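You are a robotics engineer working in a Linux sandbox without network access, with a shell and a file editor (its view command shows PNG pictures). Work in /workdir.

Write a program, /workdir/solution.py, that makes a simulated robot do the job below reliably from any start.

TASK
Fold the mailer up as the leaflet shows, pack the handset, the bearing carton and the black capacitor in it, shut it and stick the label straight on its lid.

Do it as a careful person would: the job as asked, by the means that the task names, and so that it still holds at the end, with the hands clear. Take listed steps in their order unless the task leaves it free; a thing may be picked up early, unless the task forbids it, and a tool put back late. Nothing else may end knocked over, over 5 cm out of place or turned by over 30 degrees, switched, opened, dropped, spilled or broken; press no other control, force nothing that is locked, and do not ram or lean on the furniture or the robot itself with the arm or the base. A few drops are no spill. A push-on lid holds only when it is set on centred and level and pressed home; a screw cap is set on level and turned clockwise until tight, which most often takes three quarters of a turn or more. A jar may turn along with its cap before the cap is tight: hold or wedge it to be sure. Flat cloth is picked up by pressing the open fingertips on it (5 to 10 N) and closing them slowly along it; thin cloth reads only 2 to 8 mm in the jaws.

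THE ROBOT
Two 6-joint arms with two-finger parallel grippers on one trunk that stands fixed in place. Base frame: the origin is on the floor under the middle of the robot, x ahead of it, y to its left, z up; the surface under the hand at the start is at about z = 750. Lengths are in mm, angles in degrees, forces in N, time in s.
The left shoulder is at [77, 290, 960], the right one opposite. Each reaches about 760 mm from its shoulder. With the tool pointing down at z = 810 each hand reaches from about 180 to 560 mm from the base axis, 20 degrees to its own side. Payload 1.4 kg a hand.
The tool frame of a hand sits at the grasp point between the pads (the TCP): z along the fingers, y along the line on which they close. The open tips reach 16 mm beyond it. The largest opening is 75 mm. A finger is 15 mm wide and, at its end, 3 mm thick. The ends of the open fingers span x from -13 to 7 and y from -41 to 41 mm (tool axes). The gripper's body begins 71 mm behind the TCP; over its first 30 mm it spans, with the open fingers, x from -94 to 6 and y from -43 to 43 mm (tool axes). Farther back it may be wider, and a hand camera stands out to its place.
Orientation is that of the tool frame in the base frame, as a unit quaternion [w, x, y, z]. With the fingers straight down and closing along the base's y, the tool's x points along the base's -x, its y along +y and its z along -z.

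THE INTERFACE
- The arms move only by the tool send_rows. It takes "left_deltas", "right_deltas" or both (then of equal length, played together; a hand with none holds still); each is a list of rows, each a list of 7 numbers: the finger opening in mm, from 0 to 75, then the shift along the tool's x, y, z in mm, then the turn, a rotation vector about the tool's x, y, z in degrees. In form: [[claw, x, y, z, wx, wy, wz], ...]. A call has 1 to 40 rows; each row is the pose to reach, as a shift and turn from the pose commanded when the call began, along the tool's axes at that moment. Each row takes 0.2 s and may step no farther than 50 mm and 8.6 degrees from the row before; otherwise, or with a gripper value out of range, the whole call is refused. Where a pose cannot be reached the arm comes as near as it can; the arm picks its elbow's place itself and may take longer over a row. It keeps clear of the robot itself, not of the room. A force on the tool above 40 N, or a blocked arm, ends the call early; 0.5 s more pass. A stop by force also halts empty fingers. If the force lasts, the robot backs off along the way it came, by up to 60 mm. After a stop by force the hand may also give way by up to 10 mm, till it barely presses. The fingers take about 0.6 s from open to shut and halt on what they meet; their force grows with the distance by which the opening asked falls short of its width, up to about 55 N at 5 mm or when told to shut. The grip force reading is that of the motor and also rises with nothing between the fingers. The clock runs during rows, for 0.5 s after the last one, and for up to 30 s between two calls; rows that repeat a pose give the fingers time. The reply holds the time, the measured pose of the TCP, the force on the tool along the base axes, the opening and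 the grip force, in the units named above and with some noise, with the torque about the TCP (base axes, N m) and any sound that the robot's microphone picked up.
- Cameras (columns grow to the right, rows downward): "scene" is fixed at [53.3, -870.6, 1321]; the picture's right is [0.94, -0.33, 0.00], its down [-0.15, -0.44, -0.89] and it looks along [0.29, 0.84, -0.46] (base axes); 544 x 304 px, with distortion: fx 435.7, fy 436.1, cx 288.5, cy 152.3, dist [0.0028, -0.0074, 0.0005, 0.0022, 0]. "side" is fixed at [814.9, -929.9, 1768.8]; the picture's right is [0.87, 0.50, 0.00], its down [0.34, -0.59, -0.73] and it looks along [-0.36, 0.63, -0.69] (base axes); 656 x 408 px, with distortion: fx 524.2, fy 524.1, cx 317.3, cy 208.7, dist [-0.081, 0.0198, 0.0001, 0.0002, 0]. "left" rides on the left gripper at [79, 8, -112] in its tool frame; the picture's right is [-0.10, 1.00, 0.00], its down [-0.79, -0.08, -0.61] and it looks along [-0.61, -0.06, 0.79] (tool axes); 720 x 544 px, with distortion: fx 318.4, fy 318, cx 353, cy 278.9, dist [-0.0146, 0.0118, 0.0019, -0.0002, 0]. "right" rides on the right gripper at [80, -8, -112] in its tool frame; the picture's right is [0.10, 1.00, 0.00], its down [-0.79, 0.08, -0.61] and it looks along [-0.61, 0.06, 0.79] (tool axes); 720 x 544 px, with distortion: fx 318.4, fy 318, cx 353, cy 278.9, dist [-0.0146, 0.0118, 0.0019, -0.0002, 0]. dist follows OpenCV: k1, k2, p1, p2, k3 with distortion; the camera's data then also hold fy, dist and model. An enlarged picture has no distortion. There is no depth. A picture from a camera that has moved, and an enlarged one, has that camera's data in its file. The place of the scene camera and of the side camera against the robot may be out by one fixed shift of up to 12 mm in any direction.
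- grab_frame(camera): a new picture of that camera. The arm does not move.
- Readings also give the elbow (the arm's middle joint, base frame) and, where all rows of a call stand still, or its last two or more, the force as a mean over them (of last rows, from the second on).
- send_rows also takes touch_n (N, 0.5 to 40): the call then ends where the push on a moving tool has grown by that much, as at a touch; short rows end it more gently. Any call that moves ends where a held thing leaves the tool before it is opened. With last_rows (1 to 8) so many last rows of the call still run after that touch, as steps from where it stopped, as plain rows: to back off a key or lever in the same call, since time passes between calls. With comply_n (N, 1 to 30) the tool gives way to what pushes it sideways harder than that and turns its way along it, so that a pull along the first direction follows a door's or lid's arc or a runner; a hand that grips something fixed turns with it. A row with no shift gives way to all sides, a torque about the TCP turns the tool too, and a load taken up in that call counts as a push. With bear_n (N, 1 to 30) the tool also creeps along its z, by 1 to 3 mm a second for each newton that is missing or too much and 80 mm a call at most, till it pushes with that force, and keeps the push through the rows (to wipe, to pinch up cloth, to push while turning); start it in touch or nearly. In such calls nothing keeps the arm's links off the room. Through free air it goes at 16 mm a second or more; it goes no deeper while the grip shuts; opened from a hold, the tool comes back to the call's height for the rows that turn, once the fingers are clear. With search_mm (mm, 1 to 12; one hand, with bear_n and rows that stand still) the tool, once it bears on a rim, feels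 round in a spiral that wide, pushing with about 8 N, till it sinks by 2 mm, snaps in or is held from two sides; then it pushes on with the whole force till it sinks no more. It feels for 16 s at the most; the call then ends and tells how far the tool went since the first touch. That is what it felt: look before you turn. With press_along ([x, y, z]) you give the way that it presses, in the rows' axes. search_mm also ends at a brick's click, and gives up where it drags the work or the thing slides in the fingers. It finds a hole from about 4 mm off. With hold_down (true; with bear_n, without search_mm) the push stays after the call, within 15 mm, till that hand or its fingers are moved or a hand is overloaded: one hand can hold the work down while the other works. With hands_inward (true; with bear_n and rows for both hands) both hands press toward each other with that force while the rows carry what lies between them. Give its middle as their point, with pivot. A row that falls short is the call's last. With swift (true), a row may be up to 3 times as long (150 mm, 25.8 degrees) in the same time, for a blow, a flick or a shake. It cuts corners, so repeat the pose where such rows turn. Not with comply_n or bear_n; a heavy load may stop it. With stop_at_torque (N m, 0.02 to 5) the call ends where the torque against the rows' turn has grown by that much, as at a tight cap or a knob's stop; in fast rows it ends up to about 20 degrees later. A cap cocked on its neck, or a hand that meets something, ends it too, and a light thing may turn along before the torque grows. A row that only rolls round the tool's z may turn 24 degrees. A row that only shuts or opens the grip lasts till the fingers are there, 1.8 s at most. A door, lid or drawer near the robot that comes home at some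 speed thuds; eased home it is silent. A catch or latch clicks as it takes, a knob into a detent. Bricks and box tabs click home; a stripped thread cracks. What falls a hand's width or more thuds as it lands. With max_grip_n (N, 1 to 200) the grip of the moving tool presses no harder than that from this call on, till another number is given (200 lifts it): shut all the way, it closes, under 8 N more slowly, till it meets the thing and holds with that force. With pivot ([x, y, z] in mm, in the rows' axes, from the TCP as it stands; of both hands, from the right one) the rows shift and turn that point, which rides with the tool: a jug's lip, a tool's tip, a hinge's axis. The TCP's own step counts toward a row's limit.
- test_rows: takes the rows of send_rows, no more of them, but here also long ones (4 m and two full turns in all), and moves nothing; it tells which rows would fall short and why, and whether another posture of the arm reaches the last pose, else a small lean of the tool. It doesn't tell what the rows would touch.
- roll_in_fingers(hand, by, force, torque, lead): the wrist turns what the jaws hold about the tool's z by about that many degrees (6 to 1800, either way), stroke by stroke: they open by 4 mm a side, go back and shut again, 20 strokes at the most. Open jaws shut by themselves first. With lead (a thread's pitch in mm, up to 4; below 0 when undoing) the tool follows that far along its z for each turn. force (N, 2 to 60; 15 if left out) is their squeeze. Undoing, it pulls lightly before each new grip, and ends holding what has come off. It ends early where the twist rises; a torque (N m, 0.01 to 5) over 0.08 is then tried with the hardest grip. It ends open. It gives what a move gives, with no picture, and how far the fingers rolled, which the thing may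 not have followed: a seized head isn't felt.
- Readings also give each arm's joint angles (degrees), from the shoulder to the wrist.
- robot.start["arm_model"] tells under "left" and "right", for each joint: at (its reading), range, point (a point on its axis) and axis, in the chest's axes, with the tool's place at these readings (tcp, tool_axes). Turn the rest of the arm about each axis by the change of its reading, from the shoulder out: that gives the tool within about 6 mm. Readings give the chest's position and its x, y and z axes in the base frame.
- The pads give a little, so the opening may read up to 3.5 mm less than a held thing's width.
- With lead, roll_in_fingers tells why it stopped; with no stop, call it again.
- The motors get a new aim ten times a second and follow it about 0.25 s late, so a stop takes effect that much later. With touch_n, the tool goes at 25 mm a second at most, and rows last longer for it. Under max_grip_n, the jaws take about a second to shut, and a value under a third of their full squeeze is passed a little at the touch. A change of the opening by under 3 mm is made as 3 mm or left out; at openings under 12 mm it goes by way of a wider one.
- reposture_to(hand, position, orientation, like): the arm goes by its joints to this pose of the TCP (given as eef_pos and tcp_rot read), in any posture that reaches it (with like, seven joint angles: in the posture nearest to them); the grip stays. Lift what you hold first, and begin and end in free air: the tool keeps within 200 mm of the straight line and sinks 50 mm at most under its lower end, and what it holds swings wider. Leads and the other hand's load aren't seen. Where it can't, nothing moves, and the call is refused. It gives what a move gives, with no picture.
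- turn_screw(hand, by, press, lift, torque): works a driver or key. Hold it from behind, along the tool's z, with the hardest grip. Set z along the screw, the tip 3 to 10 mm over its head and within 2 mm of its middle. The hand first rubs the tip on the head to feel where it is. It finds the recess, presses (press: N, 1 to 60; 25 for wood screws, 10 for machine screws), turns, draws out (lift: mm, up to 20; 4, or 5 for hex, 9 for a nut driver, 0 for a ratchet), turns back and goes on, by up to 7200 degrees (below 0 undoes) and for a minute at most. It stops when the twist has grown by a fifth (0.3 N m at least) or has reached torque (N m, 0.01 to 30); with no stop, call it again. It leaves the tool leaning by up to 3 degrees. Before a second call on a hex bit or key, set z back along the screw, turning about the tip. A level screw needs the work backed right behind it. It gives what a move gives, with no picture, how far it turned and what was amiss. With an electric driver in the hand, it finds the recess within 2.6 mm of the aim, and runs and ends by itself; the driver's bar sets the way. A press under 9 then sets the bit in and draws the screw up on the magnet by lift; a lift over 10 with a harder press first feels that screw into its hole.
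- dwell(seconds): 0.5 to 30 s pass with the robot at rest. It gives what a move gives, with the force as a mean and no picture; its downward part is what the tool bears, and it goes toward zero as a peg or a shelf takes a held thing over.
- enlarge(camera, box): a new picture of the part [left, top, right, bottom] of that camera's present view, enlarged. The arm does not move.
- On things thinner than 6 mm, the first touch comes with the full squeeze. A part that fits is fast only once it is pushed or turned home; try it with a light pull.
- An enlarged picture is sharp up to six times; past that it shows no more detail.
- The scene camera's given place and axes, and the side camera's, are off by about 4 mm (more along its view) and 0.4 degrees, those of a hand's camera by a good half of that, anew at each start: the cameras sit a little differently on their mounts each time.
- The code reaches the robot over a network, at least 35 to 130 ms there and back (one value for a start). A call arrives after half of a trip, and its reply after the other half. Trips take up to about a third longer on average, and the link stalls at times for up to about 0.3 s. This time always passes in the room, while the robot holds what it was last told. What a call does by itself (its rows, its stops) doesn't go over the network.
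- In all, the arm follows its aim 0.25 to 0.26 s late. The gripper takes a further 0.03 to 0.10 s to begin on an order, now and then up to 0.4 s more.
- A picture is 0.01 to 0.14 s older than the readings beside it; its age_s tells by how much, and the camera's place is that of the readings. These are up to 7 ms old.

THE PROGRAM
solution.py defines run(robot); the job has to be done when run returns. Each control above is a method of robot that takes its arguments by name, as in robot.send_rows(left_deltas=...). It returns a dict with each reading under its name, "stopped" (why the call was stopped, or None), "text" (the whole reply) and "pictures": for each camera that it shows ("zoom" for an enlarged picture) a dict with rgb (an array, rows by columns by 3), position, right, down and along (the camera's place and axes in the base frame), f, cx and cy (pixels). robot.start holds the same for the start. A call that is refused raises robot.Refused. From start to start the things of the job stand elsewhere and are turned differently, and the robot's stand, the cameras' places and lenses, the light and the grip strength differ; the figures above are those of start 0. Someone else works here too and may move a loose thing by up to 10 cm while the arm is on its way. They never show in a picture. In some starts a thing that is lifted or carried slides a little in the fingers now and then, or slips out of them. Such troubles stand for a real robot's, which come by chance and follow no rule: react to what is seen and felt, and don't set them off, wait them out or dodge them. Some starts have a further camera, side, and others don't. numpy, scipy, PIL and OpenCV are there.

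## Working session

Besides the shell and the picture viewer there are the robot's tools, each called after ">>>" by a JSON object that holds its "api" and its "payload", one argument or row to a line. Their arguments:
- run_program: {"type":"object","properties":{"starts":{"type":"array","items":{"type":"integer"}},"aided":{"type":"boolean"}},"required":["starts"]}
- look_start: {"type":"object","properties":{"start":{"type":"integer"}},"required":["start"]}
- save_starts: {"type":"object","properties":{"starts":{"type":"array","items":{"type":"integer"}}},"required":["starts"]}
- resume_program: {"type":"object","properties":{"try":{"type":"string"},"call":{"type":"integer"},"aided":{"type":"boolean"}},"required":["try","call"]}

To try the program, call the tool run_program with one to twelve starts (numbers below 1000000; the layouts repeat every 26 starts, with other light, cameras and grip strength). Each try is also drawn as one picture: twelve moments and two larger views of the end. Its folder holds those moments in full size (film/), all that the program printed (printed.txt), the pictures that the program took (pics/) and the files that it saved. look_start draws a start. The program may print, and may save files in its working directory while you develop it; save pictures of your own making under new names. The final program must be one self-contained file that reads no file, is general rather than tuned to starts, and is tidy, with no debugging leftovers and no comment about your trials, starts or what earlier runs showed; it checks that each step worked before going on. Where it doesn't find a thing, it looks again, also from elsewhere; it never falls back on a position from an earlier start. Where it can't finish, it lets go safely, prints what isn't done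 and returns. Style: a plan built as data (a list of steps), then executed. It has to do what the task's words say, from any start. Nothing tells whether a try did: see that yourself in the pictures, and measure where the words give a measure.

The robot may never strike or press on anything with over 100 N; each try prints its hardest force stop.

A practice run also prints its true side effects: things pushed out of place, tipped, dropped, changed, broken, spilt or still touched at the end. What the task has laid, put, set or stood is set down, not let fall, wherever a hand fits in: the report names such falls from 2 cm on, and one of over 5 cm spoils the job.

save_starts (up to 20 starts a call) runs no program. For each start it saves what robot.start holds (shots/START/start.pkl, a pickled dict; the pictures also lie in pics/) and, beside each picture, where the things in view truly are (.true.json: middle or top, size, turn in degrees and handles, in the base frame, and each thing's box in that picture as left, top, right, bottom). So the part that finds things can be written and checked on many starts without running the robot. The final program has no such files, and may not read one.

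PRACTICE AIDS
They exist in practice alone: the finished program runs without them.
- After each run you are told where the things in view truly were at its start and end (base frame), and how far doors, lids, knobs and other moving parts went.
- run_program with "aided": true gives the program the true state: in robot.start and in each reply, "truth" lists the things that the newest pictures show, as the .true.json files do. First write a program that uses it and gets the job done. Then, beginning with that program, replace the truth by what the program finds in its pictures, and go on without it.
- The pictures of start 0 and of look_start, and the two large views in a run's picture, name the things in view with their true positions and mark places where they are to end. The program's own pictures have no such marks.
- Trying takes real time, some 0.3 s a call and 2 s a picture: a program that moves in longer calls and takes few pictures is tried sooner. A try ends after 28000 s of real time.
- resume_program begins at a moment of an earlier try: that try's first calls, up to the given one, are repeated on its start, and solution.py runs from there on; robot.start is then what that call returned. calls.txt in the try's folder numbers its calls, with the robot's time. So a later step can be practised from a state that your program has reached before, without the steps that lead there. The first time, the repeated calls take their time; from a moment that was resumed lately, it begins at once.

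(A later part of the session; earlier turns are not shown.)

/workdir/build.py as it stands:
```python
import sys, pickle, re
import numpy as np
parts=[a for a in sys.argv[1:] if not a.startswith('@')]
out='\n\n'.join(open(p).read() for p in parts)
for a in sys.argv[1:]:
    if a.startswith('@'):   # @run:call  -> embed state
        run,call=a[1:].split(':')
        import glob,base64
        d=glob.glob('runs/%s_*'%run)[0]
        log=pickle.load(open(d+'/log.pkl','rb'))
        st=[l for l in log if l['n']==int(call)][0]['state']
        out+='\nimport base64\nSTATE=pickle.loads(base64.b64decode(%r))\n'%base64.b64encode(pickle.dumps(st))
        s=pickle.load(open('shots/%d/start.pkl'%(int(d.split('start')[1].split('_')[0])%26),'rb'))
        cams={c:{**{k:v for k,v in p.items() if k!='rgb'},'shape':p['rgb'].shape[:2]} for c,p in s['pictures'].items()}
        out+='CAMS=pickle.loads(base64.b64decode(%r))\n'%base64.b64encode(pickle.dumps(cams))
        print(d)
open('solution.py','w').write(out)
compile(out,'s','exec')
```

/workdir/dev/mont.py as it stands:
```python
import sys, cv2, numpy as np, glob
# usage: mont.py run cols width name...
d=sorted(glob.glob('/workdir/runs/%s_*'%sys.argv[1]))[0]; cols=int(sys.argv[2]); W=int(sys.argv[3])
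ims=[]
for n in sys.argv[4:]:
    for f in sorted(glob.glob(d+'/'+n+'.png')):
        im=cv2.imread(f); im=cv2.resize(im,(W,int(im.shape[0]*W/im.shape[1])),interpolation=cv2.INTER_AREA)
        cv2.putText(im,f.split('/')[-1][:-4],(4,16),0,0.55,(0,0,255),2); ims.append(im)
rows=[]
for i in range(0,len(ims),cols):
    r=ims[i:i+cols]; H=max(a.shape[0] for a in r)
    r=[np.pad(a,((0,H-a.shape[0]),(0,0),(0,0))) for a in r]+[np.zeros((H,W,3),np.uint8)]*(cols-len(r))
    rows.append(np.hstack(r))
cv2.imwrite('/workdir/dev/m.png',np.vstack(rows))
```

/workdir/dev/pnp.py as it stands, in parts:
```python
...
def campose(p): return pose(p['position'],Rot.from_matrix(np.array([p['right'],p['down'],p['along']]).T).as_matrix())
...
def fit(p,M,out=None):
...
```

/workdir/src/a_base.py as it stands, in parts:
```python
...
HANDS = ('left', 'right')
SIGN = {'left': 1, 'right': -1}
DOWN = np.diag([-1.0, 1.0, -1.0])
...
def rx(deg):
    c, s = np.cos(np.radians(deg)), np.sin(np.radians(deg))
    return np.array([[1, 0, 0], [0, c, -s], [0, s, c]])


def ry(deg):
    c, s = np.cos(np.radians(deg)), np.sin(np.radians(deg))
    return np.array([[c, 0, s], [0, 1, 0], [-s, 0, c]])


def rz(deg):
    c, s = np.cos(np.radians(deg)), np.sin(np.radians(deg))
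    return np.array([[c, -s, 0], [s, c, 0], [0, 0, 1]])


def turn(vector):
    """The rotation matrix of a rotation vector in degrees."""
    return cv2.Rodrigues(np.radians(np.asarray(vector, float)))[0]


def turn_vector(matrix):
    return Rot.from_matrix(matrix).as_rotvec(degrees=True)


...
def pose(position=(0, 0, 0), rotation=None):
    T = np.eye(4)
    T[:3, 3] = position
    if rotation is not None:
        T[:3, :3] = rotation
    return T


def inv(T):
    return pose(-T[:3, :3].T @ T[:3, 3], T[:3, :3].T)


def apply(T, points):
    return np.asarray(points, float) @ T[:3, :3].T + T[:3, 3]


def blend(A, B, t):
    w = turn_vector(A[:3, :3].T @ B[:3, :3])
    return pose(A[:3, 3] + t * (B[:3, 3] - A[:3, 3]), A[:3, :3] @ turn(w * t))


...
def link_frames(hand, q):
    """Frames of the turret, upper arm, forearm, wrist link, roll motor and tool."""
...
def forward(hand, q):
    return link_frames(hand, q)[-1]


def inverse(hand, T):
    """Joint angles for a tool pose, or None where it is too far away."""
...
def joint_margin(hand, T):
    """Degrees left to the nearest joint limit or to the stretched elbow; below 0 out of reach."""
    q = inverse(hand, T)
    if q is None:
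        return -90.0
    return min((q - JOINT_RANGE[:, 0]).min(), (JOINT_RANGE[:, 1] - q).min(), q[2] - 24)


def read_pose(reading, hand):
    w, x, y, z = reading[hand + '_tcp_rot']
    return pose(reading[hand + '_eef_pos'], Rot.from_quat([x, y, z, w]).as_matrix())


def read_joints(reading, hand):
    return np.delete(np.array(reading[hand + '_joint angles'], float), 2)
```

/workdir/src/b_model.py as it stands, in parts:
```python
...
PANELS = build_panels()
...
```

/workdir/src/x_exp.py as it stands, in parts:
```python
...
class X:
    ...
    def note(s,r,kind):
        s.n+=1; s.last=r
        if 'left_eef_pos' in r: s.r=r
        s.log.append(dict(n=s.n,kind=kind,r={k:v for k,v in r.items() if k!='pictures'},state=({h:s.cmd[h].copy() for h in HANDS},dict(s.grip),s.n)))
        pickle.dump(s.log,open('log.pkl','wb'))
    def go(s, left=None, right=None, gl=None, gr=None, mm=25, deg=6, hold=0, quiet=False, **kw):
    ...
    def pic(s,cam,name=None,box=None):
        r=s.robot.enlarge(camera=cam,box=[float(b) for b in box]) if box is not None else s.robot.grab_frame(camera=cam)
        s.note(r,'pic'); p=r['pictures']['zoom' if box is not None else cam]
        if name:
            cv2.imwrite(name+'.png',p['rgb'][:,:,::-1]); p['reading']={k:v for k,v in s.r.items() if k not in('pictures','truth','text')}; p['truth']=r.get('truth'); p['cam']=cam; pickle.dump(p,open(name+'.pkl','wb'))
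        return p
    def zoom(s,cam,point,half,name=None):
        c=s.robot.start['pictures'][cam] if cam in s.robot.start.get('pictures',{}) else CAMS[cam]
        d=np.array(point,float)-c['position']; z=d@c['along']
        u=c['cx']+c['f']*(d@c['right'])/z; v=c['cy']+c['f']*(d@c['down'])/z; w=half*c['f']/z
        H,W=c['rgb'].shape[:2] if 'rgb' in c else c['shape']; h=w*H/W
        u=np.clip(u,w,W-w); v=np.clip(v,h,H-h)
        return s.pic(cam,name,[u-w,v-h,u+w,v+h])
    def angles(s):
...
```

```bash
cd /workdir && cat > exp/e2.py <<'E'
def run(robot):
    x=X(robot); rng=np.random.default_rng(1)
    M=[t for t in robot.start['truth'] if t['name']=='mailer'][0]['centre']; M=np.array(M)
    park={'left':pose((250,380,950),DOWN),'right':pose((250,-420,950),DOWN)}
    x.go(**park,quiet=True)
    for h in HANDS:
        k=0; s=SIGN[h]
        while k<26:
            R=rz(rng.uniform(-100,100)-s*30)@ry(rng.uniform(-35,30))@rx(rng.uniform(-50,50))@DOWN
            p=M+[rng.uniform(-60,160),rng.uniform(-130,130),rng.uniform(70,190)]
            T=pose(p,R)
            if min(joint_margin(h,blend(x.cmd[h],T,t)) for t in np.linspace(0,1,15))<3: continue
            pts=[(80,0,-112),(-94,50,-71),(-94,-50,-71),(0,40,16),(0,-40,16),(-44,0,-200)]
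            P=np.vstack([apply(blend(x.cmd[h],T,t),pts) for t in np.linspace(0.2,1,8)])
            if P[:,2].min()<800 or P[:,0].min()<190 or P[:,0].max()>M[0]+300 or ((P[:,1]<M[1]-230)&(P[:,2]<880)).any(): continue
            c=apply(T,(80,0,-112)); d=R@[-.47,0,.88]
            if d[2]>-.65: continue
            hit=c+d*(763-c[2])/d[2]-M
            if not(-70<hit[0]<200 and abs(hit[1])<100) or c[2]<930: continue
            x.go(**{h:T},quiet=True,deg=8,mm=40); x.pic(h,'%s%02d'%(h,k)); k+=1
        x.go(**{h:pose((300,s*200,930),DOWN)},quiet=True)
        x.go(**{h:park[h]},quiet=True)
    if M[0]<340:
        c=robot.start['pictures']['scene']; p=np.array((330,-400,960))
        x.go(right=pose(p,DOWN)); x.zoom('scene',p+(30,0,60),170,'g0'); x.zoom('scene',p+(10,0,20),80,'g0z')
        x.go(right=pose(p,rz(60)@DOWN)); x.zoom('scene',p+(0,0,60),170,'g1'); x.zoom('scene',p+(0,0,20),90,'g1z')
E
python3 build.py src/a_base.py src/x_exp.py exp/e2.py
```

```text
(no output)
```

>>> {"api": "run_program", "payload": {
  "starts": [0,4],
  "aided": true
}}

```text
start 0: the program ran to its end; ended at 164 s after 115 calls; force stops 0; side effects: none; picture: runs/007_start0/film.png
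truly, at the start (base frame, mm): mailer middle [337.0, -90.0, 763.0], turned -90.0 degrees; handset middle [257.0, 289.0, 770.0], turned 30.0 degrees; mailer inside top [341.0, -90.0, 764.0], turned -90.0 degrees; bearing carton middle [340.0, 298.0, 770.0], turned -171.0 degrees; black capacitor middle [414.0, 258.0, 771.0], turned 12.0 degrees; label middle [377.0, -410.0, 837.0], turned -90.0 degrees; mailer left inner wall middle [337.0, 93.0, 763.0], turned to -0.0 degrees (shut 90.0, open 0.0); mailer left wall top middle [337.0, 60.0, 763.0], turned to -0.0 degrees (shut 90.0, open 0.0); mailer left outer wall middle [337.0, 27.0, 763.0], turned to 0.0 degrees (shut 90.0, open 0.0); mailer left front ear middle [252.0, 18.0, 763.0], turned to -0.0 degrees (shut 90.0, open 0.0); mailer front wall middle [250.0, -90.0, 763.0], turned to 0.0 degrees (shut 90.0, open 0.0); mailer left back ear middle [422.0, 18.0, 763.0], turned to 0.0 degrees (shut 90.0, open 0.0); mailer right front ear middle [252.0, -198.0, 763.0], turned to -0.0 degrees (shut 90.0, open 0.0); mailer right outer wall middle [337.0, -207.0, 763.0], turned to 0.0 degrees (shut 90.0, open 0.0); mailer right wall top middle [337.0, -240.0, 763.0], turned to -0.0 degrees (shut 90.0, open 0.0); mailer back wall middle [424.0, -90.0, 763.0], turned to -0.0 degrees (shut 90.0, open 0.0)
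truly, at the end (base frame, mm): mailer middle [337.0, -90.0, 763.0], turned -90.0 degrees; handset middle [257.0, 289.0, 770.0], turned 30.0 degrees; mailer inside top [341.0, -90.0, 764.0], turned -90.0 degrees; bearing carton middle [340.0, 298.0, 770.0], turned -171.0 degrees; black capacitor middle [414.0, 258.0, 771.0], turned 12.0 degrees; label middle [377.0, -410.0, 837.0], turned -90.0 degrees; label feeder middle [410.0, -410.0, 799.0], turned -90.0 degrees; mailer right inner wall middle [337.0, -273.0, 763.0], turned to -0.0 degrees (shut 90.0, open 0.0); mailer right wall top middle [337.0, -240.0, 763.0], turned to -0.0 degrees (shut 90.0, open 0.0); mailer right outer wall middle [337.0, -207.0, 763.0], turned to 0.0 degrees (shut 90.0, open 0.0); mailer right front ear middle [252.0, -198.0, 763.0], turned to -0.0 degrees (shut 90.0, open 0.0); mailer right back ear middle [422.0, -198.0, 763.0], turned to 0.0 degrees (shut 90.0, open 0.0); mailer right lid wing middle [511.0, -191.0, 763.0], turned to 0.0 degrees (shut 90.0, open 0.0); mailer left inner wall middle [337.0, 93.0, 763.0], turned to -0.0 degrees (shut 90.0, open 0.0); mailer front wall middle [250.0, -90.0, 763.0], turned to 0.0 degrees (shut 90.0, open 0.0); mailer back wall middle [424.0, -90.0, 763.0], turned to -0.0 degrees (shut 90.0, open 0.0)
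truly, parts that move: mailer left inner wall turns from 90 (shut) to 0 (open) degrees: -0 at the start, -0 to -0 on the way, -0 at the end; mailer left wall top turns from 90 (shut) to 0 (open) degrees: -0 at the start, -0 to -0 on the way, -0 at the end; mailer left outer wall turns from 90 (shut) to 0 (open) degrees: 0 at the start, 0 to 0 on the way, 0 at the end; mailer left front ear turns from 90 (shut) to 0 (open) degrees: -0 at the start, -0 to -0 on the way, -0 at the end; mailer front wall turns from 90 (shut) to 0 (open) degrees: 0 at the start, 0 to 0 on the way, 0 at the end; mailer left back ear turns from 90 (shut) to 0 (open) degrees: 0 at the start, 0 to 0 on the way, 0 at the end; mailer right front ear turns from 90 (shut) to 0 (open) degrees: -0 at the start, -0 to -0 on the way, -0 at the end; mailer right outer wall turns from 90 (shut) to 0 (open) degrees: 0 at the start, 0 to 0 on the way, 0 at the end
110 t161 r [ 328.  -401.9  959.4] err [-2.  -1.9 -0.6] [-0.3 -0.   0.1] F [-4.5  0.6 -2.3] w 75.1
113 t164 r [ 331.4 -400.9  958.8] err [ 1.4 -0.9 -1.2] [-0.1  0.5 -0.7] F [ 2.  -0.2  0.5] w 75.1

start 4: the program ran to its end; ended at 164 s after 109 calls; force stops 0; side effects: none; picture: runs/007_start4/film.png
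truly, at the start (base frame, mm): mailer middle [437.0, 10.0, 763.0], turned -90.0 degrees; handset middle [420.0, 396.0, 770.0], turned -44.0 degrees; mailer inside top [441.0, 10.0, 764.0], turned -90.0 degrees; bearing carton middle [320.0, 214.0, 770.0], turned 106.0 degrees; black capacitor middle [486.0, 304.0, 771.0], turned -36.0 degrees; label middle [477.0, -310.0, 837.0], turned -90.0 degrees; mailer right front ear middle [352.0, -98.0, 763.0], turned to -0.0 degrees (shut 90.0, open 0.0); mailer front wall middle [350.0, 10.0, 763.0], turned to 0.0 degrees (shut 90.0, open 0.0); mailer left front ear middle [352.0, 118.0, 763.0], turned to -0.0 degrees (shut 90.0, open 0.0); mailer left inner wall middle [437.0, 193.0, 763.0], turned to -0.0 degrees (shut 90.0, open 0.0); mailer left wall top middle [437.0, 160.0, 763.0], turned to -0.0 degrees (shut 90.0, open 0.0); mailer left outer wall middle [437.0, 127.0, 763.0], turned to 0.0 degrees (shut 90.0, open 0.0); mailer right outer wall middle [437.0, -107.0, 763.0], turned to 0.0 degrees (shut 90.0, open 0.0); mailer right wall top middle [437.0, -140.0, 763.0], turned to -0.0 degrees (shut 90.0, open 0.0); mailer right inner wall middle [437.0, -173.0, 763.0], turned to -0.0 degrees (shut 90.0, open 0.0); mailer left back ear middle [522.0, 118.0, 763.0], turned to 0.0 degrees (shut 90.0, open 0.0)
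truly, at the end (base frame, mm): mailer middle [437.0, 10.0, 763.0], turned -90.0 degrees; handset middle [420.0, 396.0, 770.0], turned -44.0 degrees; mailer inside top [441.0, 10.0, 764.0], turned -90.0 degrees; bearing carton middle [320.0, 214.0, 770.0], turned 106.0 degrees; black capacitor middle [486.0, 304.0, 771.0], turned -36.0 degrees; label middle [477.0, -310.0, 837.0], turned -90.0 degrees; mailer left inner wall middle [437.0, 193.0, 763.0], turned to -0.0 degrees (shut 90.0, open 0.0); label feeder middle [510.0, -310.0, 799.0], turned -90.0 degrees; mailer left front ear middle [352.0, 118.0, 763.0], turned to -0.0 degrees (shut 90.0, open 0.0); mailer left wall top middle [437.0, 160.0, 763.0], turned to -0.0 degrees (shut 90.0, open 0.0); mailer right inner wall middle [437.0, -173.0, 763.0], turned to -0.0 degrees (shut 90.0, open 0.0); mailer left outer wall middle [437.0, 127.0, 763.0], turned to 0.0 degrees (shut 90.0, open 0.0); mailer right wall top middle [437.0, -140.0, 763.0], turned to -0.0 degrees (shut 90.0, open 0.0); mailer right front ear middle [352.0, -98.0, 763.0], turned to -0.0 degrees (shut 90.0, open 0.0); mailer right outer wall middle [437.0, -107.0, 763.0], turned to 0.0 degrees (shut 90.0, open 0.0); mailer left back ear middle [522.0, 118.0, 763.0], turned to 0.0 degrees (shut 90.0, open 0.0)
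truly, parts that move: mailer right front ear turns from 90 (shut) to 0 (open) degrees: -0 at the start, -0 to -0 on the way, -0 at the end; mailer front wall turns from 90 (shut) to 0 (open) degrees: 0 at the start, 0 to 0 on the way, 0 at the end; mailer left front ear turns from 90 (shut) to 0 (open) degrees: -0 at the start, -0 to -0 on the way, -0 at the end; mailer left inner wall turns from 90 (shut) to 0 (open) degrees: -0 at the start, -0 to -0 on the way, -0 at the end; mailer left wall top turns from 90 (shut) to 0 (open) degrees: -0 at the start, -0 to -0 on the way, -0 at the end; mailer left outer wall turns from 90 (shut) to 0 (open) degrees: 0 at the start, 0 to 0 on the way, 0 at the end; mailer right outer wall turns from 90 (shut) to 0 (open) degrees: 0 at the start, 0 to 0 on the way, 0 at the end; mailer right wall top turns from 90 (shut) to 0 (open) degrees: -0 at the start, -0 to -0 on the way, -0 at the end
```

```bash
cd /workdir && cat > dev/kin2.py <<'E'
exec(open('dev/pnp.py').read().split("if __name__")[0])
import os
def load(run,c):
    f='runs/%s/cal.pkl'%run
    if os.path.exists(f): return pickle.load(open(f,'rb'))
    M=pose((*c,762.8)); D={}
    log=pickle.load(open('runs/%s/log.pkl'%run,'rb'))
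    for h in HANDS:
        D[h]=[]
        for i in range(26):
            p=pickle.load(open('runs/%s/%s%02d.pkl'%(run,h,i),'rb'))
            C,k,res=fit(p,M); T=read_pose(p['reading'],h)
            if k>70 and res<.35: D[h].append((read_joints(p['reading'],h),inv(T)@campose(p),C,T,i))
    pickle.dump(D,open(f,'wb')); return D
def lever(h,q):
    F=link_frames(h,q); out=[]
    com=[apply(F[1],(0,0,132)),apply(F[2],(125,0,55)),apply(F[3],(0,0,-40)),apply(F[4],(0,0,-20)),apply(F[5],(-40,0,-100))]; m=[1.47,.98,.47,.4,.7]
    ax=[None,F[1][:3,1],F[2][:3,1],F[3][:3,1],F[4][:3,0]*SIGN[h],F[4][:3,2]*SIGN[h]]; o=[None,F[1],F[2],F[3],F[4],F[4]]
    return np.array([0]+[sum(np.cross(com[j]-o[i][:3,3],(0,0,-9.81e-3*m[j]))@ax[i] for j in range(i-1,5)) for i in range(1,6)])
if __name__=='__main__':
 for run,c in (('007_start0',(337,-90)),('007_start4',(437,10))):
  DD=load(run,c)
  for h in HANDS:
    D=DD[h]; K=D[0][1]; print(run,h,len(D),'K',np.mean([d[1][:3,3] for d in D],0),np.std([d[1][:3,3] for d in D],0),'fk-read',np.mean([forward(h,d[0])[:3,3]-d[3][:3,3] for d in D],0),np.std([forward(h,d[0])[:3,3]-d[3][:3,3] for d in D],0))
    L=[lever(h,d[0]) for d in D]
    for use in ((0,0,0),(1,0,0),(1,1,0),(1,1,1)):
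        def res(x,show=False):
            r=[]
            for (q,_,C,T,i),l in zip(D,L):
                Cm=pose(use[0]*x[12:15])@forward(h,q+x[:6]+use[1]*x[15:21]*l+use[2]*x[21:27]*np.tanh(l/.1))@K@pose(x[6:9],turn(x[9:12]))
                r.append(np.r_[Cm[:3,3]-C[:3,3],turn_vector(Cm[:3,:3]@C[:3,:3].T)*4])
            if show: return np.array(r)
            return np.r_[np.ravel(r),x[:6]/10,x[6:9]/5,x[9:12]/.6,x[12:15]/30,x[15:]/2]
        s=least_squares(res,np.zeros(27),loss='soft_l1'); print(use,s.x[:15+6*use[1]+6*use[2]],'rms',res(s.x,1).std(0))
E
python3 dev/kin2.py; python3 dev/mont.py 007 2 700 g0 g0z g1 g1z
```

```text
007_start0 left 26 K [  79.13    8.13 -111.62] [0.29 0.25 0.2 ] fk-read [-0.05 -0.04  0.04] [0.27 0.23 0.22]
(0, 0, 0) [ 1.83 -1.69  2.62 -4.41  2.41 -0.83 -0.5  -1.11  0.98 -0.31 -0.09 -0.05  0.    0.    0.  ] rms [1.97 3.7  1.66 2.48 2.06 1.33]
(1, 0, 0) [ -0.17  -0.69   0.78  -3.7    1.78  -2.61  -1.24   2.32   0.12  -0.14   0.12   0.16 -16.14  -7.19  -3.04] rms [0.84 1.14 1.45 0.71 0.6  0.92]
(1, 1, 0) [ -0.11  -1.09   0.3   -3.64   1.84  -2.54  -1.27   2.05   0.46  -0.11   0.07   0.12 -15.91  -6.74  -3.71  -0.     0.03   0.06   0.53   0.07   0.04] rms [0.81 1.15 1.46 0.58 0.32 0.94]
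(1, 1, 1) [ -0.12  -1.15   0.13  -3.59   1.84  -2.55  -1.27   2.06   0.45  -0.1    0.08   0.13 -15.92  -6.85  -4.    -0.     0.04   0.09   0.67  -0.29   0.    -0.    -0.05   0.01  -0.07   0.09   0.05] rms [0.8  1.16 1.42 0.59 0.35 0.93]
007_start0 right 25 K [  79.09   -7.31 -111.64] [0.21 0.18 0.23] fk-read [-0.01  0.02  0.01] [0.26 0.18 0.22]
(0, 0, 0) [ 1.28 -1.97  3.05 -3.88  1.73  0.93 -2.73 -0.5  -1.59  0.03 -0.07  0.05  0.    0.    0.  ] rms [1.   1.72 1.59 1.45 1.25 0.7 ]
(1, 0, 0) [  0.35  -0.61   0.75  -3.     1.65   0.01  -3.01  -0.63  -0.35   0.    -0.14  -0.   -10.03   1.94  -0.22] rms [0.82 0.95 0.69 0.71 0.76 0.64]
(1, 1, 0) [  0.39  -0.93  -0.29  -2.92   1.69   0.07  -2.89  -1.16   0.39   0.03  -0.09   0.03 -10.07   1.63   0.45   0.     0.03   0.2    0.38   0.37   0.25] rms [0.69 0.89 0.55 0.58 0.51 0.65]
(1, 1, 1) [  0.38  -0.94  -0.31  -2.84   1.69   0.05  -2.88  -1.22   0.45   0.03  -0.09   0.03 -10.11   1.71   0.24   0.     0.04   0.19   0.13   0.01   0.02  -0.    -0.04  -0.01   0.12   0.09   0.25] rms [0.66 0.9  0.56 0.54 0.49 0.65]
007_start4 left 26 K [  79.26    8.12 -111.68] [0.3  0.27 0.34] fk-read [0.04 0.01 0.05] [0.17 0.3  0.25]
(0, 0, 0) [-0.79  1.13 -1.07  2.39 -0.6  -1.93  0.38  1.12 -1.93  0.12 -0.06 -0.06  0.    0.    0.  ] rms [0.69 1.95 1.32 0.75 0.81 1.  ]
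(1, 0, 0) [ 0.1   0.08  0.32  2.13 -0.29 -1.12 -0.54  1.35 -2.95  0.06 -0.15 -0.09  8.22  2.98 -2.35] rms [0.63 1.04 0.93 0.52 0.5  1.02]
(1, 1, 0) [ 0.11 -0.4   0.11  2.14 -0.27 -1.11 -0.54  1.29 -2.91  0.09 -0.15 -0.09  8.65  2.75 -3.26  0.    0.03  0.05  0.25  0.37  0.3 ] rms [0.56 1.1  0.89 0.49 0.5  1.  ]
(1, 1, 1) [ 0.09 -0.38  0.19  2.09 -0.28 -1.13 -0.56  1.26 -2.89  0.09 -0.15 -0.09  8.6   2.63 -3.16 -0.    0.03  0.03  0.16  0.21  0.02  0.   -0.02  0.01  0.09  0.03  0.24] rms [0.56 1.1  0.88 0.51 0.46 1.01]
007_start4 right 26 K [  79.     -7.35 -111.63] [0.3  0.23 0.24] fk-read [ 0.1  -0.1  -0.01] [0.19 0.25 0.3 ]
(0, 0, 0) [ 0.45 -0.16  0.25 -0.08  0.85 -3.91  1.67 -2.31  0.91 -0.21  0.19  0.06  0.    0.    0.  ] rms [1.15 1.33 0.93 0.62 0.64 0.82]
(1, 0, 0) [ 0.06 -0.42  0.54 -0.07  0.72 -4.25  1.74 -1.93  0.49 -0.19  0.15  0.03 -0.38  3.32 -1.  ] rms [0.94 1.27 1.   0.52 0.56 0.8 ]
(1, 1, 0) [ 0.09 -1.53 -0.23 -0.01  0.73 -4.21  1.87 -1.72  0.33 -0.15  0.18  0.05  0.66  3.6  -3.22  0.    0.07  0.17  0.4   0.32 -0.3 ] rms [0.8  1.21 0.85 0.48 0.47 0.81]
(1, 1, 1) [ 0.1  -1.54 -0.04 -0.08  0.73 -4.21  1.83 -1.67  0.27 -0.15  0.16  0.04  0.76  3.6  -3.36 -0.    0.07  0.14  0.32 -0.75 -0.03 -0.   -0.06 -0.    0.11  0.27 -0.24] rms [0.77 1.2  0.86 0.46 0.43 0.79]
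```

View /workdir/dev/m.png

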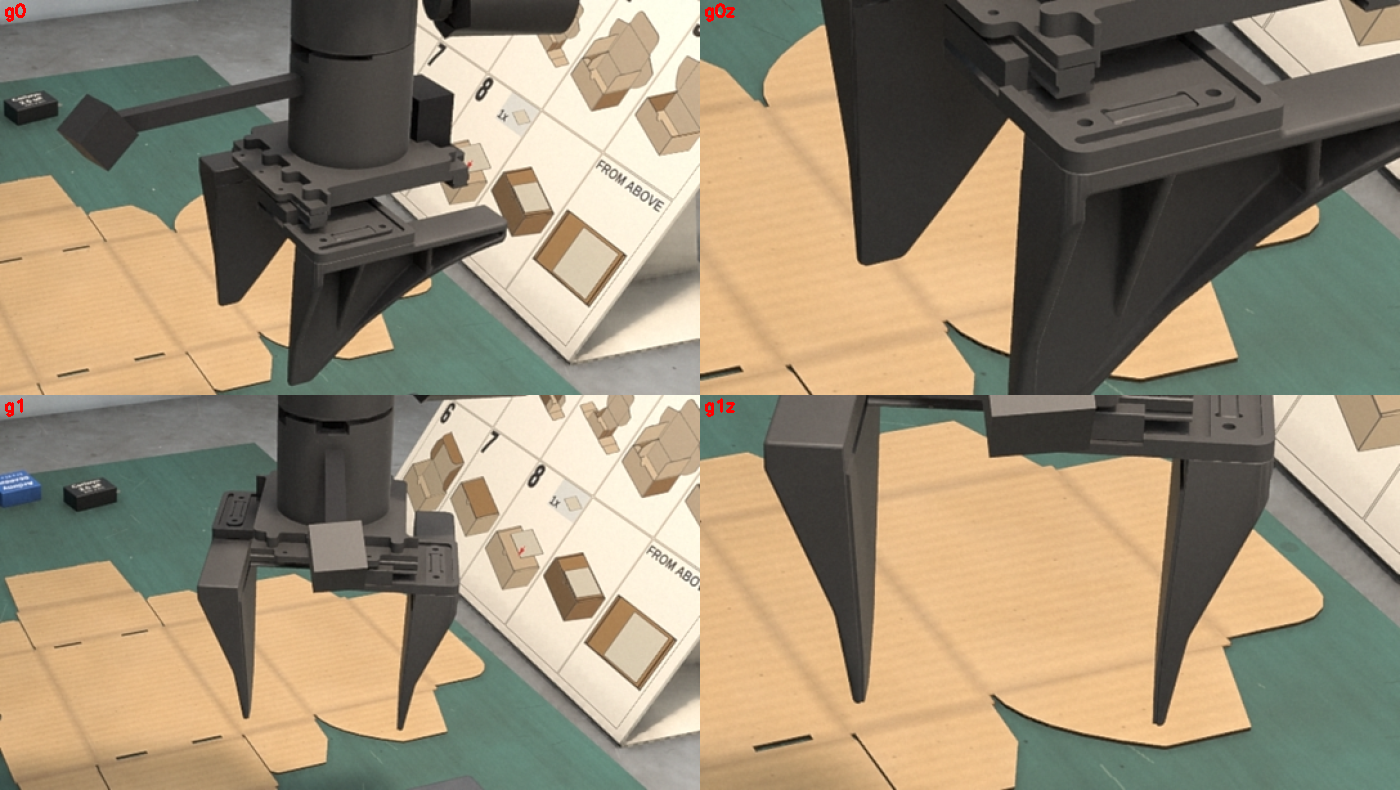

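```bash
cd /workdir
cat >> src/x_exp.py <<'E'
CAL0={'left':([-0.17,-0.69,0.78,-3.7,1.78,-2.61],[-16.14,-7.19,-3.04]),'right':([0.35,-0.61,0.75,-3.,1.65,0.01],[-10.03,1.94,-0.22])}
def t2r(h,T):
    dq,b=CAL0[h]; q=inverse(h,pose(-np.array(b))@T)
    if q is None: raise ValueError('out of reach %s %s'%(h,T[:3,3]))
    return forward(h,q-dq)
def r2t(h,T):
    dq,b=CAL0[h]; return pose(b)@forward(h,inverse(h,T)+dq)
def at(point,R,tip=(0,0,16)): return pose(np.array(point,float)-R@np.array(tip,float),R)
def tgo(x,left=None,right=None,tip=None,**kw):
    c=lambda h,p: None if p is None else [t2r(h,T) for T in (p if isinstance(p,list) else [p])]
    r=x.go(left=c('left',left),right=c('right',right),quiet=True,**kw)
    for h,p in (('left',left),('right',right)):
        if p is not None:
            T=r2t(h,read_pose(r,h)); C=r2t(h,x.cmd[h]); t=(0,0,16) if tip is None else tip
            print(x.n,h[0],'tip',apply(T,t),'err',apply(T,t)-apply(C,t),'F',np.array(r[h+'_ft_force']),'w',r[h+'_gripper_width'])
    return r
E
cat > exp/e3.py <<'E'
def run(robot):
    x=X(robot)
    R=rx(-20)@DOWN; tip=(-1,38,16); Rr=rz(40)@DOWN
    tgo(x,left=at((337,133,800),R,tip),right=at((337,-110,800),Rr),gr=0)
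    tgo(x,right=at((337,-110,750),Rr),mm=10)
    tgo(x,left=at((337,133,758),R,tip),mm=10,tip=tip)
    x.zoom('scene',(337,100,780),90,'a0')
    tgo(x,left=at((337,123,758),R,tip),mm=3,tip=tip)
    tgo(x,left=at((337,113,758),R,tip),mm=3,tip=tip)
    tgo(x,left=at((337,105,758),R,tip),mm=3,tip=tip)
    x.zoom('scene',(337,100,780),90,'a1'); x.angles()
    tgo(x,left=at((337,105,775),R,tip),mm=3,tip=tip)
    x.zoom('scene',(337,100,780),90,'a2'); x.angles()
    tgo(x,left=at((337,105,785),R,tip),mm=3,tip=tip)
    x.zoom('scene',(337,100,780),90,'a3'); x.angles()
E
python3 build.py src/a_base.py src/x_exp.py exp/e3.py
```

```text
(no output)
```

>>> {"api": "run_program", "payload": {
  "starts": [0],
  "aided": true
}}

```text
start 0: the program ran to its end; ended at 13 s after 12 calls; force stops 0; side effects: post box is still touched; picture: runs/008_start0/film.png
truly, at the start (base frame, mm): mailer middle [337.0, -90.0, 763.0], turned -90.0 degrees; handset middle [257.0, 289.0, 770.0], turned 30.0 degrees; mailer inside top [341.0, -90.0, 764.0], turned -90.0 degrees; bearing carton middle [340.0, 298.0, 770.0], turned -171.0 degrees; black capacitor middle [414.0, 258.0, 771.0], turned 12.0 degrees; label middle [377.0, -410.0, 837.0], turned -90.0 degrees; mailer left inner wall middle [337.0, 93.0, 763.0], turned to -0.0 degrees (shut 90.0, open 0.0); mailer left wall top middle [337.0, 60.0, 763.0], turned to -0.0 degrees (shut 90.0, open 0.0); mailer left outer wall middle [337.0, 27.0, 763.0], turned to 0.0 degrees (shut 90.0, open 0.0); mailer left front ear middle [252.0, 18.0, 763.0], turned to -0.0 degrees (shut 90.0, open 0.0); mailer front wall middle [250.0, -90.0, 763.0], turned to 0.0 degrees (shut 90.0, open 0.0); mailer left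 back ear middle [422.0, 18.0, 763.0], turned to 0.0 degrees (shut 90.0, open 0.0); mailer right front ear middle [252.0, -198.0, 763.0], turned to -0.0 degrees (shut 90.0, open 0.0); mailer right outer wall middle [337.0, -207.0, 763.0], turned to 0.0 degrees (shut 90.0, open 0.0); mailer right wall top middle [337.0, -240.0, 763.0], turned to -0.0 degrees (shut 90.0, open 0.0); mailer back wall middle [424.0, -90.0, 763.0], turned to -0.0 degrees (shut 90.0, open 0.0)
truly, at the end (base frame, mm): mailer middle [337.0, -91.0, 763.0], turned -90.0 degrees; handset middle [257.0, 289.0, 770.0], turned 30.0 degrees; mailer inside top [341.0, -91.0, 764.0], turned -90.0 degrees; bearing carton middle [340.0, 298.0, 770.0], turned -171.0 degrees; black capacitor middle [414.0, 258.0, 771.0], turned 12.0 degrees; label middle [377.0, -410.0, 837.0], turned -90.0 degrees; mailer left inner wall middle [337.0, 92.0, 764.0], turned to -0.0 degrees (shut 90.0, open 0.0); mailer left wall top middle [337.0, 59.0, 764.0], turned to -0.0 degrees (shut 90.0, open 0.0); mailer left outer wall middle [337.0, 26.0, 763.0], turned to 0.5 degrees (shut 90.0, open 0.0); packing board middle [419.0, -90.0, 756.0], turned -90.0 degrees; mailer back wall middle [424.0, -91.0, 763.0], turned to -0.0 degrees (shut 90.0, open 0.0); mailer front wall middle [251.0, -92.0, 763.0], turned to 0.0 degrees (shut 90.0, open 0.0); mailer right outer wall middle [337.0, -208.0, 763.0], turned to 0.0 degrees (shut 90.0, open 0.0); mailer left back ear middle [422.0, 17.0, 763.0], turned to 0.0 degrees (shut 90.0, open 0.0); mailer left front ear middle [251.0, 17.0, 763.0], turned to 0.0 degrees (shut 90.0, open 0.0); mailer right back ear middle [423.0, -199.0, 763.0], turned to 0.0 degrees (shut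 90.0, open 0.0)
truly, parts that move: mailer left inner wall turns from 90 (shut) to 0 (open) degrees: -0 at the start, -0 to -0 on the way, -0 at the end; mailer left wall top turns from 90 (shut) to 0 (open) degrees: -0 at the start, -0 to -0 on the way, -0 at the end; mailer left outer wall turns from 90 (shut) to 0 (open) degrees: 0 at the start, 0 to 0.5 on the way, 0.5 at the end; mailer left front ear turns from 90 (shut) to 0 (open) degrees: -0 at the start, -0 to -0 on the way, 0 at the end; mailer front wall turns from 90 (shut) to 0 (open) degrees: 0 at the start, 0 to 0 on the way, 0 at the end; mailer left back ear turns from 90 (shut) to 0 (open) degrees: 0 at the start, 0 to 0 on the way, 0 at the end; mailer right front ear turns from 90 (shut) to 0 (open) degrees: -0 at the start, -0 to -0 on the way, 0 at the end; mailer right outer wall turns from 90 (shut) to 0 (open) degrees: 0 at the start, 0 to 0 on the way, 0 at the end
1 l tip [336.7  96.6 816.7] err [ 0.7 -0.7  3.7] F [-2.  -0.8  1. ] w 75.1
1 r tip [ 334.8 -109.7  803.5] err [-2.2  0.3  3.5] F [-1.1 -0.1  0.3] w 0.0
2 r tip [ 337.9 -108.1  762.4] err [ 0.9  1.9 12.4] F [-0.3 -0.5  7.2] w 0.0
3 l tip [339.7 131.7 760.8] err [ 2.7 -1.3  2.8] F [ 0.2 -0.6  1.3] w 75.1
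5 l tip [337.  125.5 758.8] err [-0.   2.5  0.8] F [ 0.1  0.7 -0.1] w 75.1
6 l tip [334.1 122.  758.2] err [-2.9  9.   0.2] F [-1.6  3.2  0.7] w 75.1
7 l tip [332.4 120.4 758.5] err [-4.6 15.4  0.5] F [-1.7  5.2  2.3] w 75.1
     M [337.0, -91.0, 763.0] yaw 0.0 tilt 0, bw -0, fw 0, lbe 0, lfe 0, liw -0, low 0, lwt -0, rbe 0, row 0
9 l tip [334.1 111.7 769.4] err [-2.9  6.7 -5.6] F [-0.7  1.5 -0.4] w 75.1
     M [337.0, -91.0, 763.0] yaw 0.0 tilt 0, bw -0, fw 0, lbe 0, lfe 0, liw -0, low 0, lwt -0, rbe 0, row 0
11 l tip [334.9 109.9 778.6] err [-2.1  4.9 -6.4] F [-0.8  0.1 -1.8] w 75.1
     M [337.0, -91.0, 763.0] yaw 0.0 tilt 0, bw -0, fw 0, lbe 0, lfe 0, liw -0, low 0, lwt -0, rbe 0, row 0
```

```bash
cd /workdir && python3 dev/mont.py 008 2 600 a0 a1 a2 a3
```

```text
(no output)
```

View /workdir/dev/m.png

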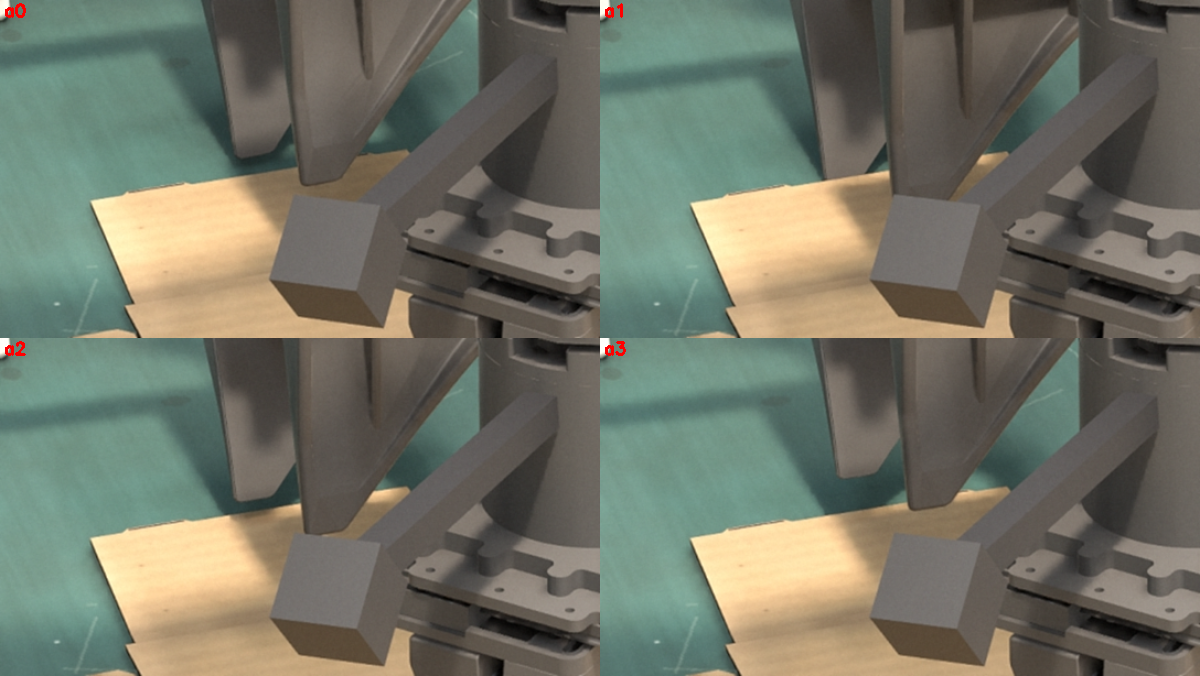

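```bash
cd /workdir && cat > exp/e4.py <<'E'
def run(robot):
    x=X(robot)
    Rr=rz(40)@DOWN
    tgo(x,right=at((337,-130,800),Rr),gr=0)
    tgo(x,right=at((337,-130,740),Rr),mm=10)
    for R,tip,push in [(rx(-65)@DOWN,(-1,39,16),22),(rx(-45)@DOWN,(-1,39,16),22),(rx(-30)@DOWN,(-1,38,16),25),(rx(-8)@DOWN,(-1,38,16),25),(rx(12)@DOWN,(-1,-41,16),25),(rx(-45)@ry(-20)@DOWN,(4,39,16),22)]:
        print('--- z',R[:,2],'y',R[:,1])
        tgo(x,left=at((337,135,800),R,tip),tip=tip)
        tgo(x,left=at((337,133,752),R,tip),mm=10,tip=tip)
        tgo(x,left=at((337,122-push,752),R,tip),mm=4,tip=tip)
        tgo(x,left=at((337,122-push,780),R,tip),mm=3,tip=tip)
        x.zoom('side',(337,80,780),130,'a%d'%x.n); x.angles()
        tgo(x,left=at((337,140,790),R,tip),tip=tip)
E
python3 build.py src/a_base.py src/x_exp.py exp/e4.py
```

```text
(no output)
```

>>> {"api": "run_program", "payload": {
  "starts": [0],
  "aided": true
}}

```text
start 0: the program ran to its end; ended at 61 s after 38 calls; force stops 0; side effects: post box is still touched; picture: runs/009_start0/film.png
truly, at the start (base frame, mm): mailer middle [337.0, -90.0, 763.0], turned -90.0 degrees; handset middle [257.0, 289.0, 770.0], turned 30.0 degrees; mailer inside top [341.0, -90.0, 764.0], turned -90.0 degrees; bearing carton middle [340.0, 298.0, 770.0], turned -171.0 degrees; black capacitor middle [414.0, 258.0, 771.0], turned 12.0 degrees; label middle [377.0, -410.0, 837.0], turned -90.0 degrees; mailer left inner wall middle [337.0, 93.0, 763.0], turned to -0.0 degrees (shut 90.0, open 0.0); mailer left wall top middle [337.0, 60.0, 763.0], turned to -0.0 degrees (shut 90.0, open 0.0); mailer left outer wall middle [337.0, 27.0, 763.0], turned to 0.0 degrees (shut 90.0, open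 0.0); mailer left front ear middle [252.0, 18.0, 763.0], turned to -0.0 degrees (shut 90.0, open 0.0); mailer front wall middle [250.0, -90.0, 763.0], turned to 0.0 degrees (shut 90.0, open 0.0); mailer left back ear middle [422.0, 18.0, 763.0], turned to 0.0 degrees (shut 90.0, open 0.0); mailer right front ear middle [252.0, -198.0, 763.0], turned to -0.0 degrees (shut 90.0, open 0.0); mailer right outer wall middle [337.0, -207.0, 763.0], turned to 0.0 degrees (shut 90.0, open 0.0); mailer right wall top middle [337.0, -240.0, 763.0], turned to -0.0 degrees (shut 90.0, open 0.0); mailer back wall middle [424.0, -90.0, 763.0], turned to -0.0 degrees (shut 90.0, open 0.0)
truly, at the end (base frame, mm): mailer middle [339.0, -103.0, 763.0], turned -90.0 degrees; handset middle [257.0, 289.0, 770.0], turned 30.0 degrees; mailer inside top [343.0, -103.0, 764.0], turned -90.0 degrees; bearing carton middle [340.0, 298.0, 770.0], turned -171.0 degrees; black capacitor middle [414.0, 258.0, 771.0], turned 12.0 degrees; label middle [377.0, -410.0, 837.0], turned -90.0 degrees; mailer left inner wall middle [338.0, 81.0, 764.0], turned to 0.6 degrees (shut 90.0, open 0.0); mailer right outer wall middle [339.0, -220.0, 763.0], turned to 0.0 degrees (shut 90.0, open 0.0); mailer back wall middle [426.0, -102.0, 763.0], turned to 0.0 degrees (shut 90.0, open 0.0); packing board middle [419.0, -90.0, 756.0], turned -90.0 degrees; mailer front wall middle [252.0, -103.0, 763.0], turned to 0.0 degrees (shut 90.0, open 0.0); mailer left wall top middle [338.0, 48.0, 763.0], turned to 0.4 degrees (shut 90.0, open 0.0); mailer right back ear middle [424.0, -211.0, 763.0], turned to 0.0 degrees (shut 90.0, open 0.0); mailer right front ear middle [253.0, -211.0, 763.0], turned to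 0.0 degrees (shut 90.0, open 0.0); mailer right wall top middle [339.0, -253.0, 763.0], turned to -0.0 degrees (shut 90.0, open 0.0); mailer left outer wall middle [338.0, 14.0, 763.0], turned to -0.0 degrees (shut 90.0, open 0.0)
truly, parts that move: mailer left inner wall turns from 90 (shut) to 0 (open) degrees: -0 at the start, -0 to 5.6 on the way, 0.6 at the end; mailer left wall top turns from 90 (shut) to 0 (open) degrees: -0 at the start, -0 to 5.6 on the way, 0.4 at the end; mailer left outer wall turns from 90 (shut) to 0 (open) degrees: 0 at the start, 0 to 3.9 on the way, -0 at the end; mailer left front ear turns from 90 (shut) to 0 (open) degrees: -0 at the start, -0 to -0 on the way, 0 at the end; mailer front wall turns from 90 (shut) to 0 (open) degrees: 0 at the start, 0 to 0 on the way, 0 at the end; mailer left back ear turns from 90 (shut) to 0 (open) degrees: 0 at the start, 0 to 0 on the way, 0 at the end; mailer right front ear turns from 90 (shut) to 0 (open) degrees: -0 at the start, -0 to -0 on the way, 0 at the end; mailer right outer wall turns from 90 (shut) to 0 (open) degrees: 0 at the start, 0 to 0 on the way, 0 at the end
tip [340.4 133.7 756.8] err [3.4 0.7 4.8] F [0.1 1.5 3.2] w 74.7
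11 l tip [341.9 109.9 757.1] err [4.9 9.9 5.1] F [-0.2  8.1  6.3] w 75.1
12 l tip [335.7 104.4 773.2] err [-1.3  4.4 -6.8] F [ 0.5 -1.2 -1.1] w 75.1
     M [338.0, -102.0, 763.0] yaw 0.0 tilt 0, bw 0, fw 0, liw 0, low -0, lwt 0, rbe 0, rfe 0, row 0, rwt 0
14 l tip [333.7 141.3 784.4] err [-3.3  1.3 -5.6] F [-0.5 -0.5 -2.2] w 75.1
--- z [ 0.  -0.5 -0.9] y [ 0.   0.9 -0.5]
15 l tip [335.4 136.3 796.5] err [-1.6  1.3 -3.5] F [ 0.4  0.4 -2. ] w 75.1
16 l tip [340. 132. 758.] err [ 3. -1.  6.] F [0.3 0.6 3.9] w 74.7
17 l tip [338.4 109.4 758.1] err [ 1.4 12.4  6.1] F [-2.4  5.5  6.1] w 75.1
18 l tip [334.3 102.3 772.3] err [-2.7  5.3 -7.7] F [-0.4 -0.9 -1.6] w 75.1
     M [338.0, -102.0, 763.0] yaw 0.0 tilt 0, bw 0, fw 0, lfe 0, liw 0, low -0, lwt 0, rbe 0, rfe 0, row 0
20 l tip [339.1 139.8 787. ] err [ 2.1 -0.2 -3. ] F [ 0.7 -0.4 -0.2] w 75.1
--- z [ 0.  -0.1 -1. ] y [ 0.   1.  -0.1]
21 l tip [336.6 135.4 800.8] err [-0.4  0.4  0.8] F [-3.6  1.8  1.2] w 75.1
22 l tip [340.1 131.1 758.3] err [ 3.1 -1.9  6.3] F [-0.5  0.6  6.6] w 74.7
23 l tip [335.9 111.2 758.7] err [-1.1 14.2  6.7] F [-1.7  3.8  3.1] w 75.1
24 l tip [335.1 109.2 772.7] err [-1.9 12.2 -7.3] F [-0.4  2.1 -2.4] w 75.1
     M [338.0, -102.0, 763.0] yaw 0.0 tilt 0, bw 0, fw 0, lbe 0, lfe 0, liw 2, low 4, lwt 2, rbe 0, row 0
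26 l tip [337.  139.9 787.1] err [ 0.  -0.1 -2.9] F [ 3.3 -2.2 -0.7] w 75.1
--- z [ 0.   0.2 -1. ] y [0.  1.  0.2]
27 l tip [335.2 133.9 797.1] err [-1.8 -1.1 -2.9] F [ 1.1 -0.3 -0.6] w 75.1
28 l tip [341.3 129.9 757.5] err [ 4.3 -3.1  5.5] F [ 0.1 -0.6  6.6] w 74.7
29 l tip [338.1 110.8 758.4] err [ 1.1 13.8  6.4] F [-0.6  4.1  3.5] w 74.7
30 l tip [337.1 110.2 772.8] err [ 0.1 13.2 -7.2] F [ 0.6  1.5 -1.8] w 74.7
     M [338.0, -102.0, 763.0] yaw 0.0 tilt 0, bw 0, fw 0, liw 3, low 3, lwt 4, rbe 0, rfe 0, row 0, rwt 0
32 l tip [338.4 141.  786. ] err [ 1.4  1.  -4. ] F [ 2.9 -1.7 -0.6] w 75.1
--- z [ 0.3 -0.7 -0.7] y [ 0.   0.7 -0.7]
33 l tip [337.8 134.7 799.2] err [ 0.8 -0.3 -0.8] F [ 1.2 -0.4  0.7] w 75.1
34 l tip [340.4 132.1 756.8] err [ 3.4 -0.9  4.8] F [-0.1 -0.7  2.5] w 74.7
35 l tip [350.3 109.9 757.2] err [13.3  9.9  5.2] F [-0.7  7.1  4.8] w 75.1
36 l tip [335.2 102.6 775.1] err [-1.8  2.6 -4.9] F [ 0.2 -0.1 -1.4] w 75.1
     M [339.0, -103.0, 763.0] yaw 0.0 tilt 0, bw 0, fw 0, liw 1, low -0, lwt 0, rbe 0, rfe 0, row 0, rwt -0
38 l tip [339.6 138.9 788.7] err [ 2.6 -1.1 -1.3] F [ 1.6 -0.9 -1.5] w 75.1
```

```bash
cd /workdir
cat > exp/e5.py <<'E'
def run(robot):
    x=X(robot)
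    Rr=rx(30)@DOWN
    tgo(x,right=at((345,-205,800),Rr),gr=0)
    tgo(x,right=at((345,-205,738),Rr),mm=10)
    R=ry(-6)@rz(-90)@DOWN; tip=(-1,-38,16)
    def arc(a,r): return at((281-r*np.cos(np.radians(a)),-45,763+r*np.sin(np.radians(a))),R,tip)
    tgo(x,left=at((209,-45,800),R,tip),tip=tip)
    tgo(x,left=at((209,-45,753),R,tip),mm=10,tip=tip)
    tgo(x,left=at((231,-45,753),R,tip),mm=4,tip=tip)
    tgo(x,left=[arc(a,48) for a in range(0,41,5)],mm=4,tip=tip)
    x.zoom('side',(290,-90,780),150,'a%d'%x.n); x.angles()
    prev=40
    for A in (60,90,120,150):
        tgo(x,left=[arc(a,48) for a in range(prev,A+1,5)],mm=6,tip=tip)
        x.zoom('side',(290,-90,780),150,'a%d'%x.n); x.angles()
        prev=A-50
        tgo(x,left=[arc(a,48) for a in range(A,prev-1,-10)],mm=10,tip=tip)
        x.zoom('side',(290,-90,780),150,'a%d'%x.n); x.angles()
    tgo(x,left=[arc(a,48) for a in range(prev,20,-10)],mm=10,tip=tip)
    x.zoom('side',(290,-90,780),150,'a%d'%x.n); x.angles()
    x.note(robot.dwell(seconds=20),'dwell')
    x.zoom('side',(290,-90,780),150,'a%d'%x.n); x.angles()
E
python3 build.py src/a_base.py src/x_exp.py exp/e5.py
```

```text
(no output)
```

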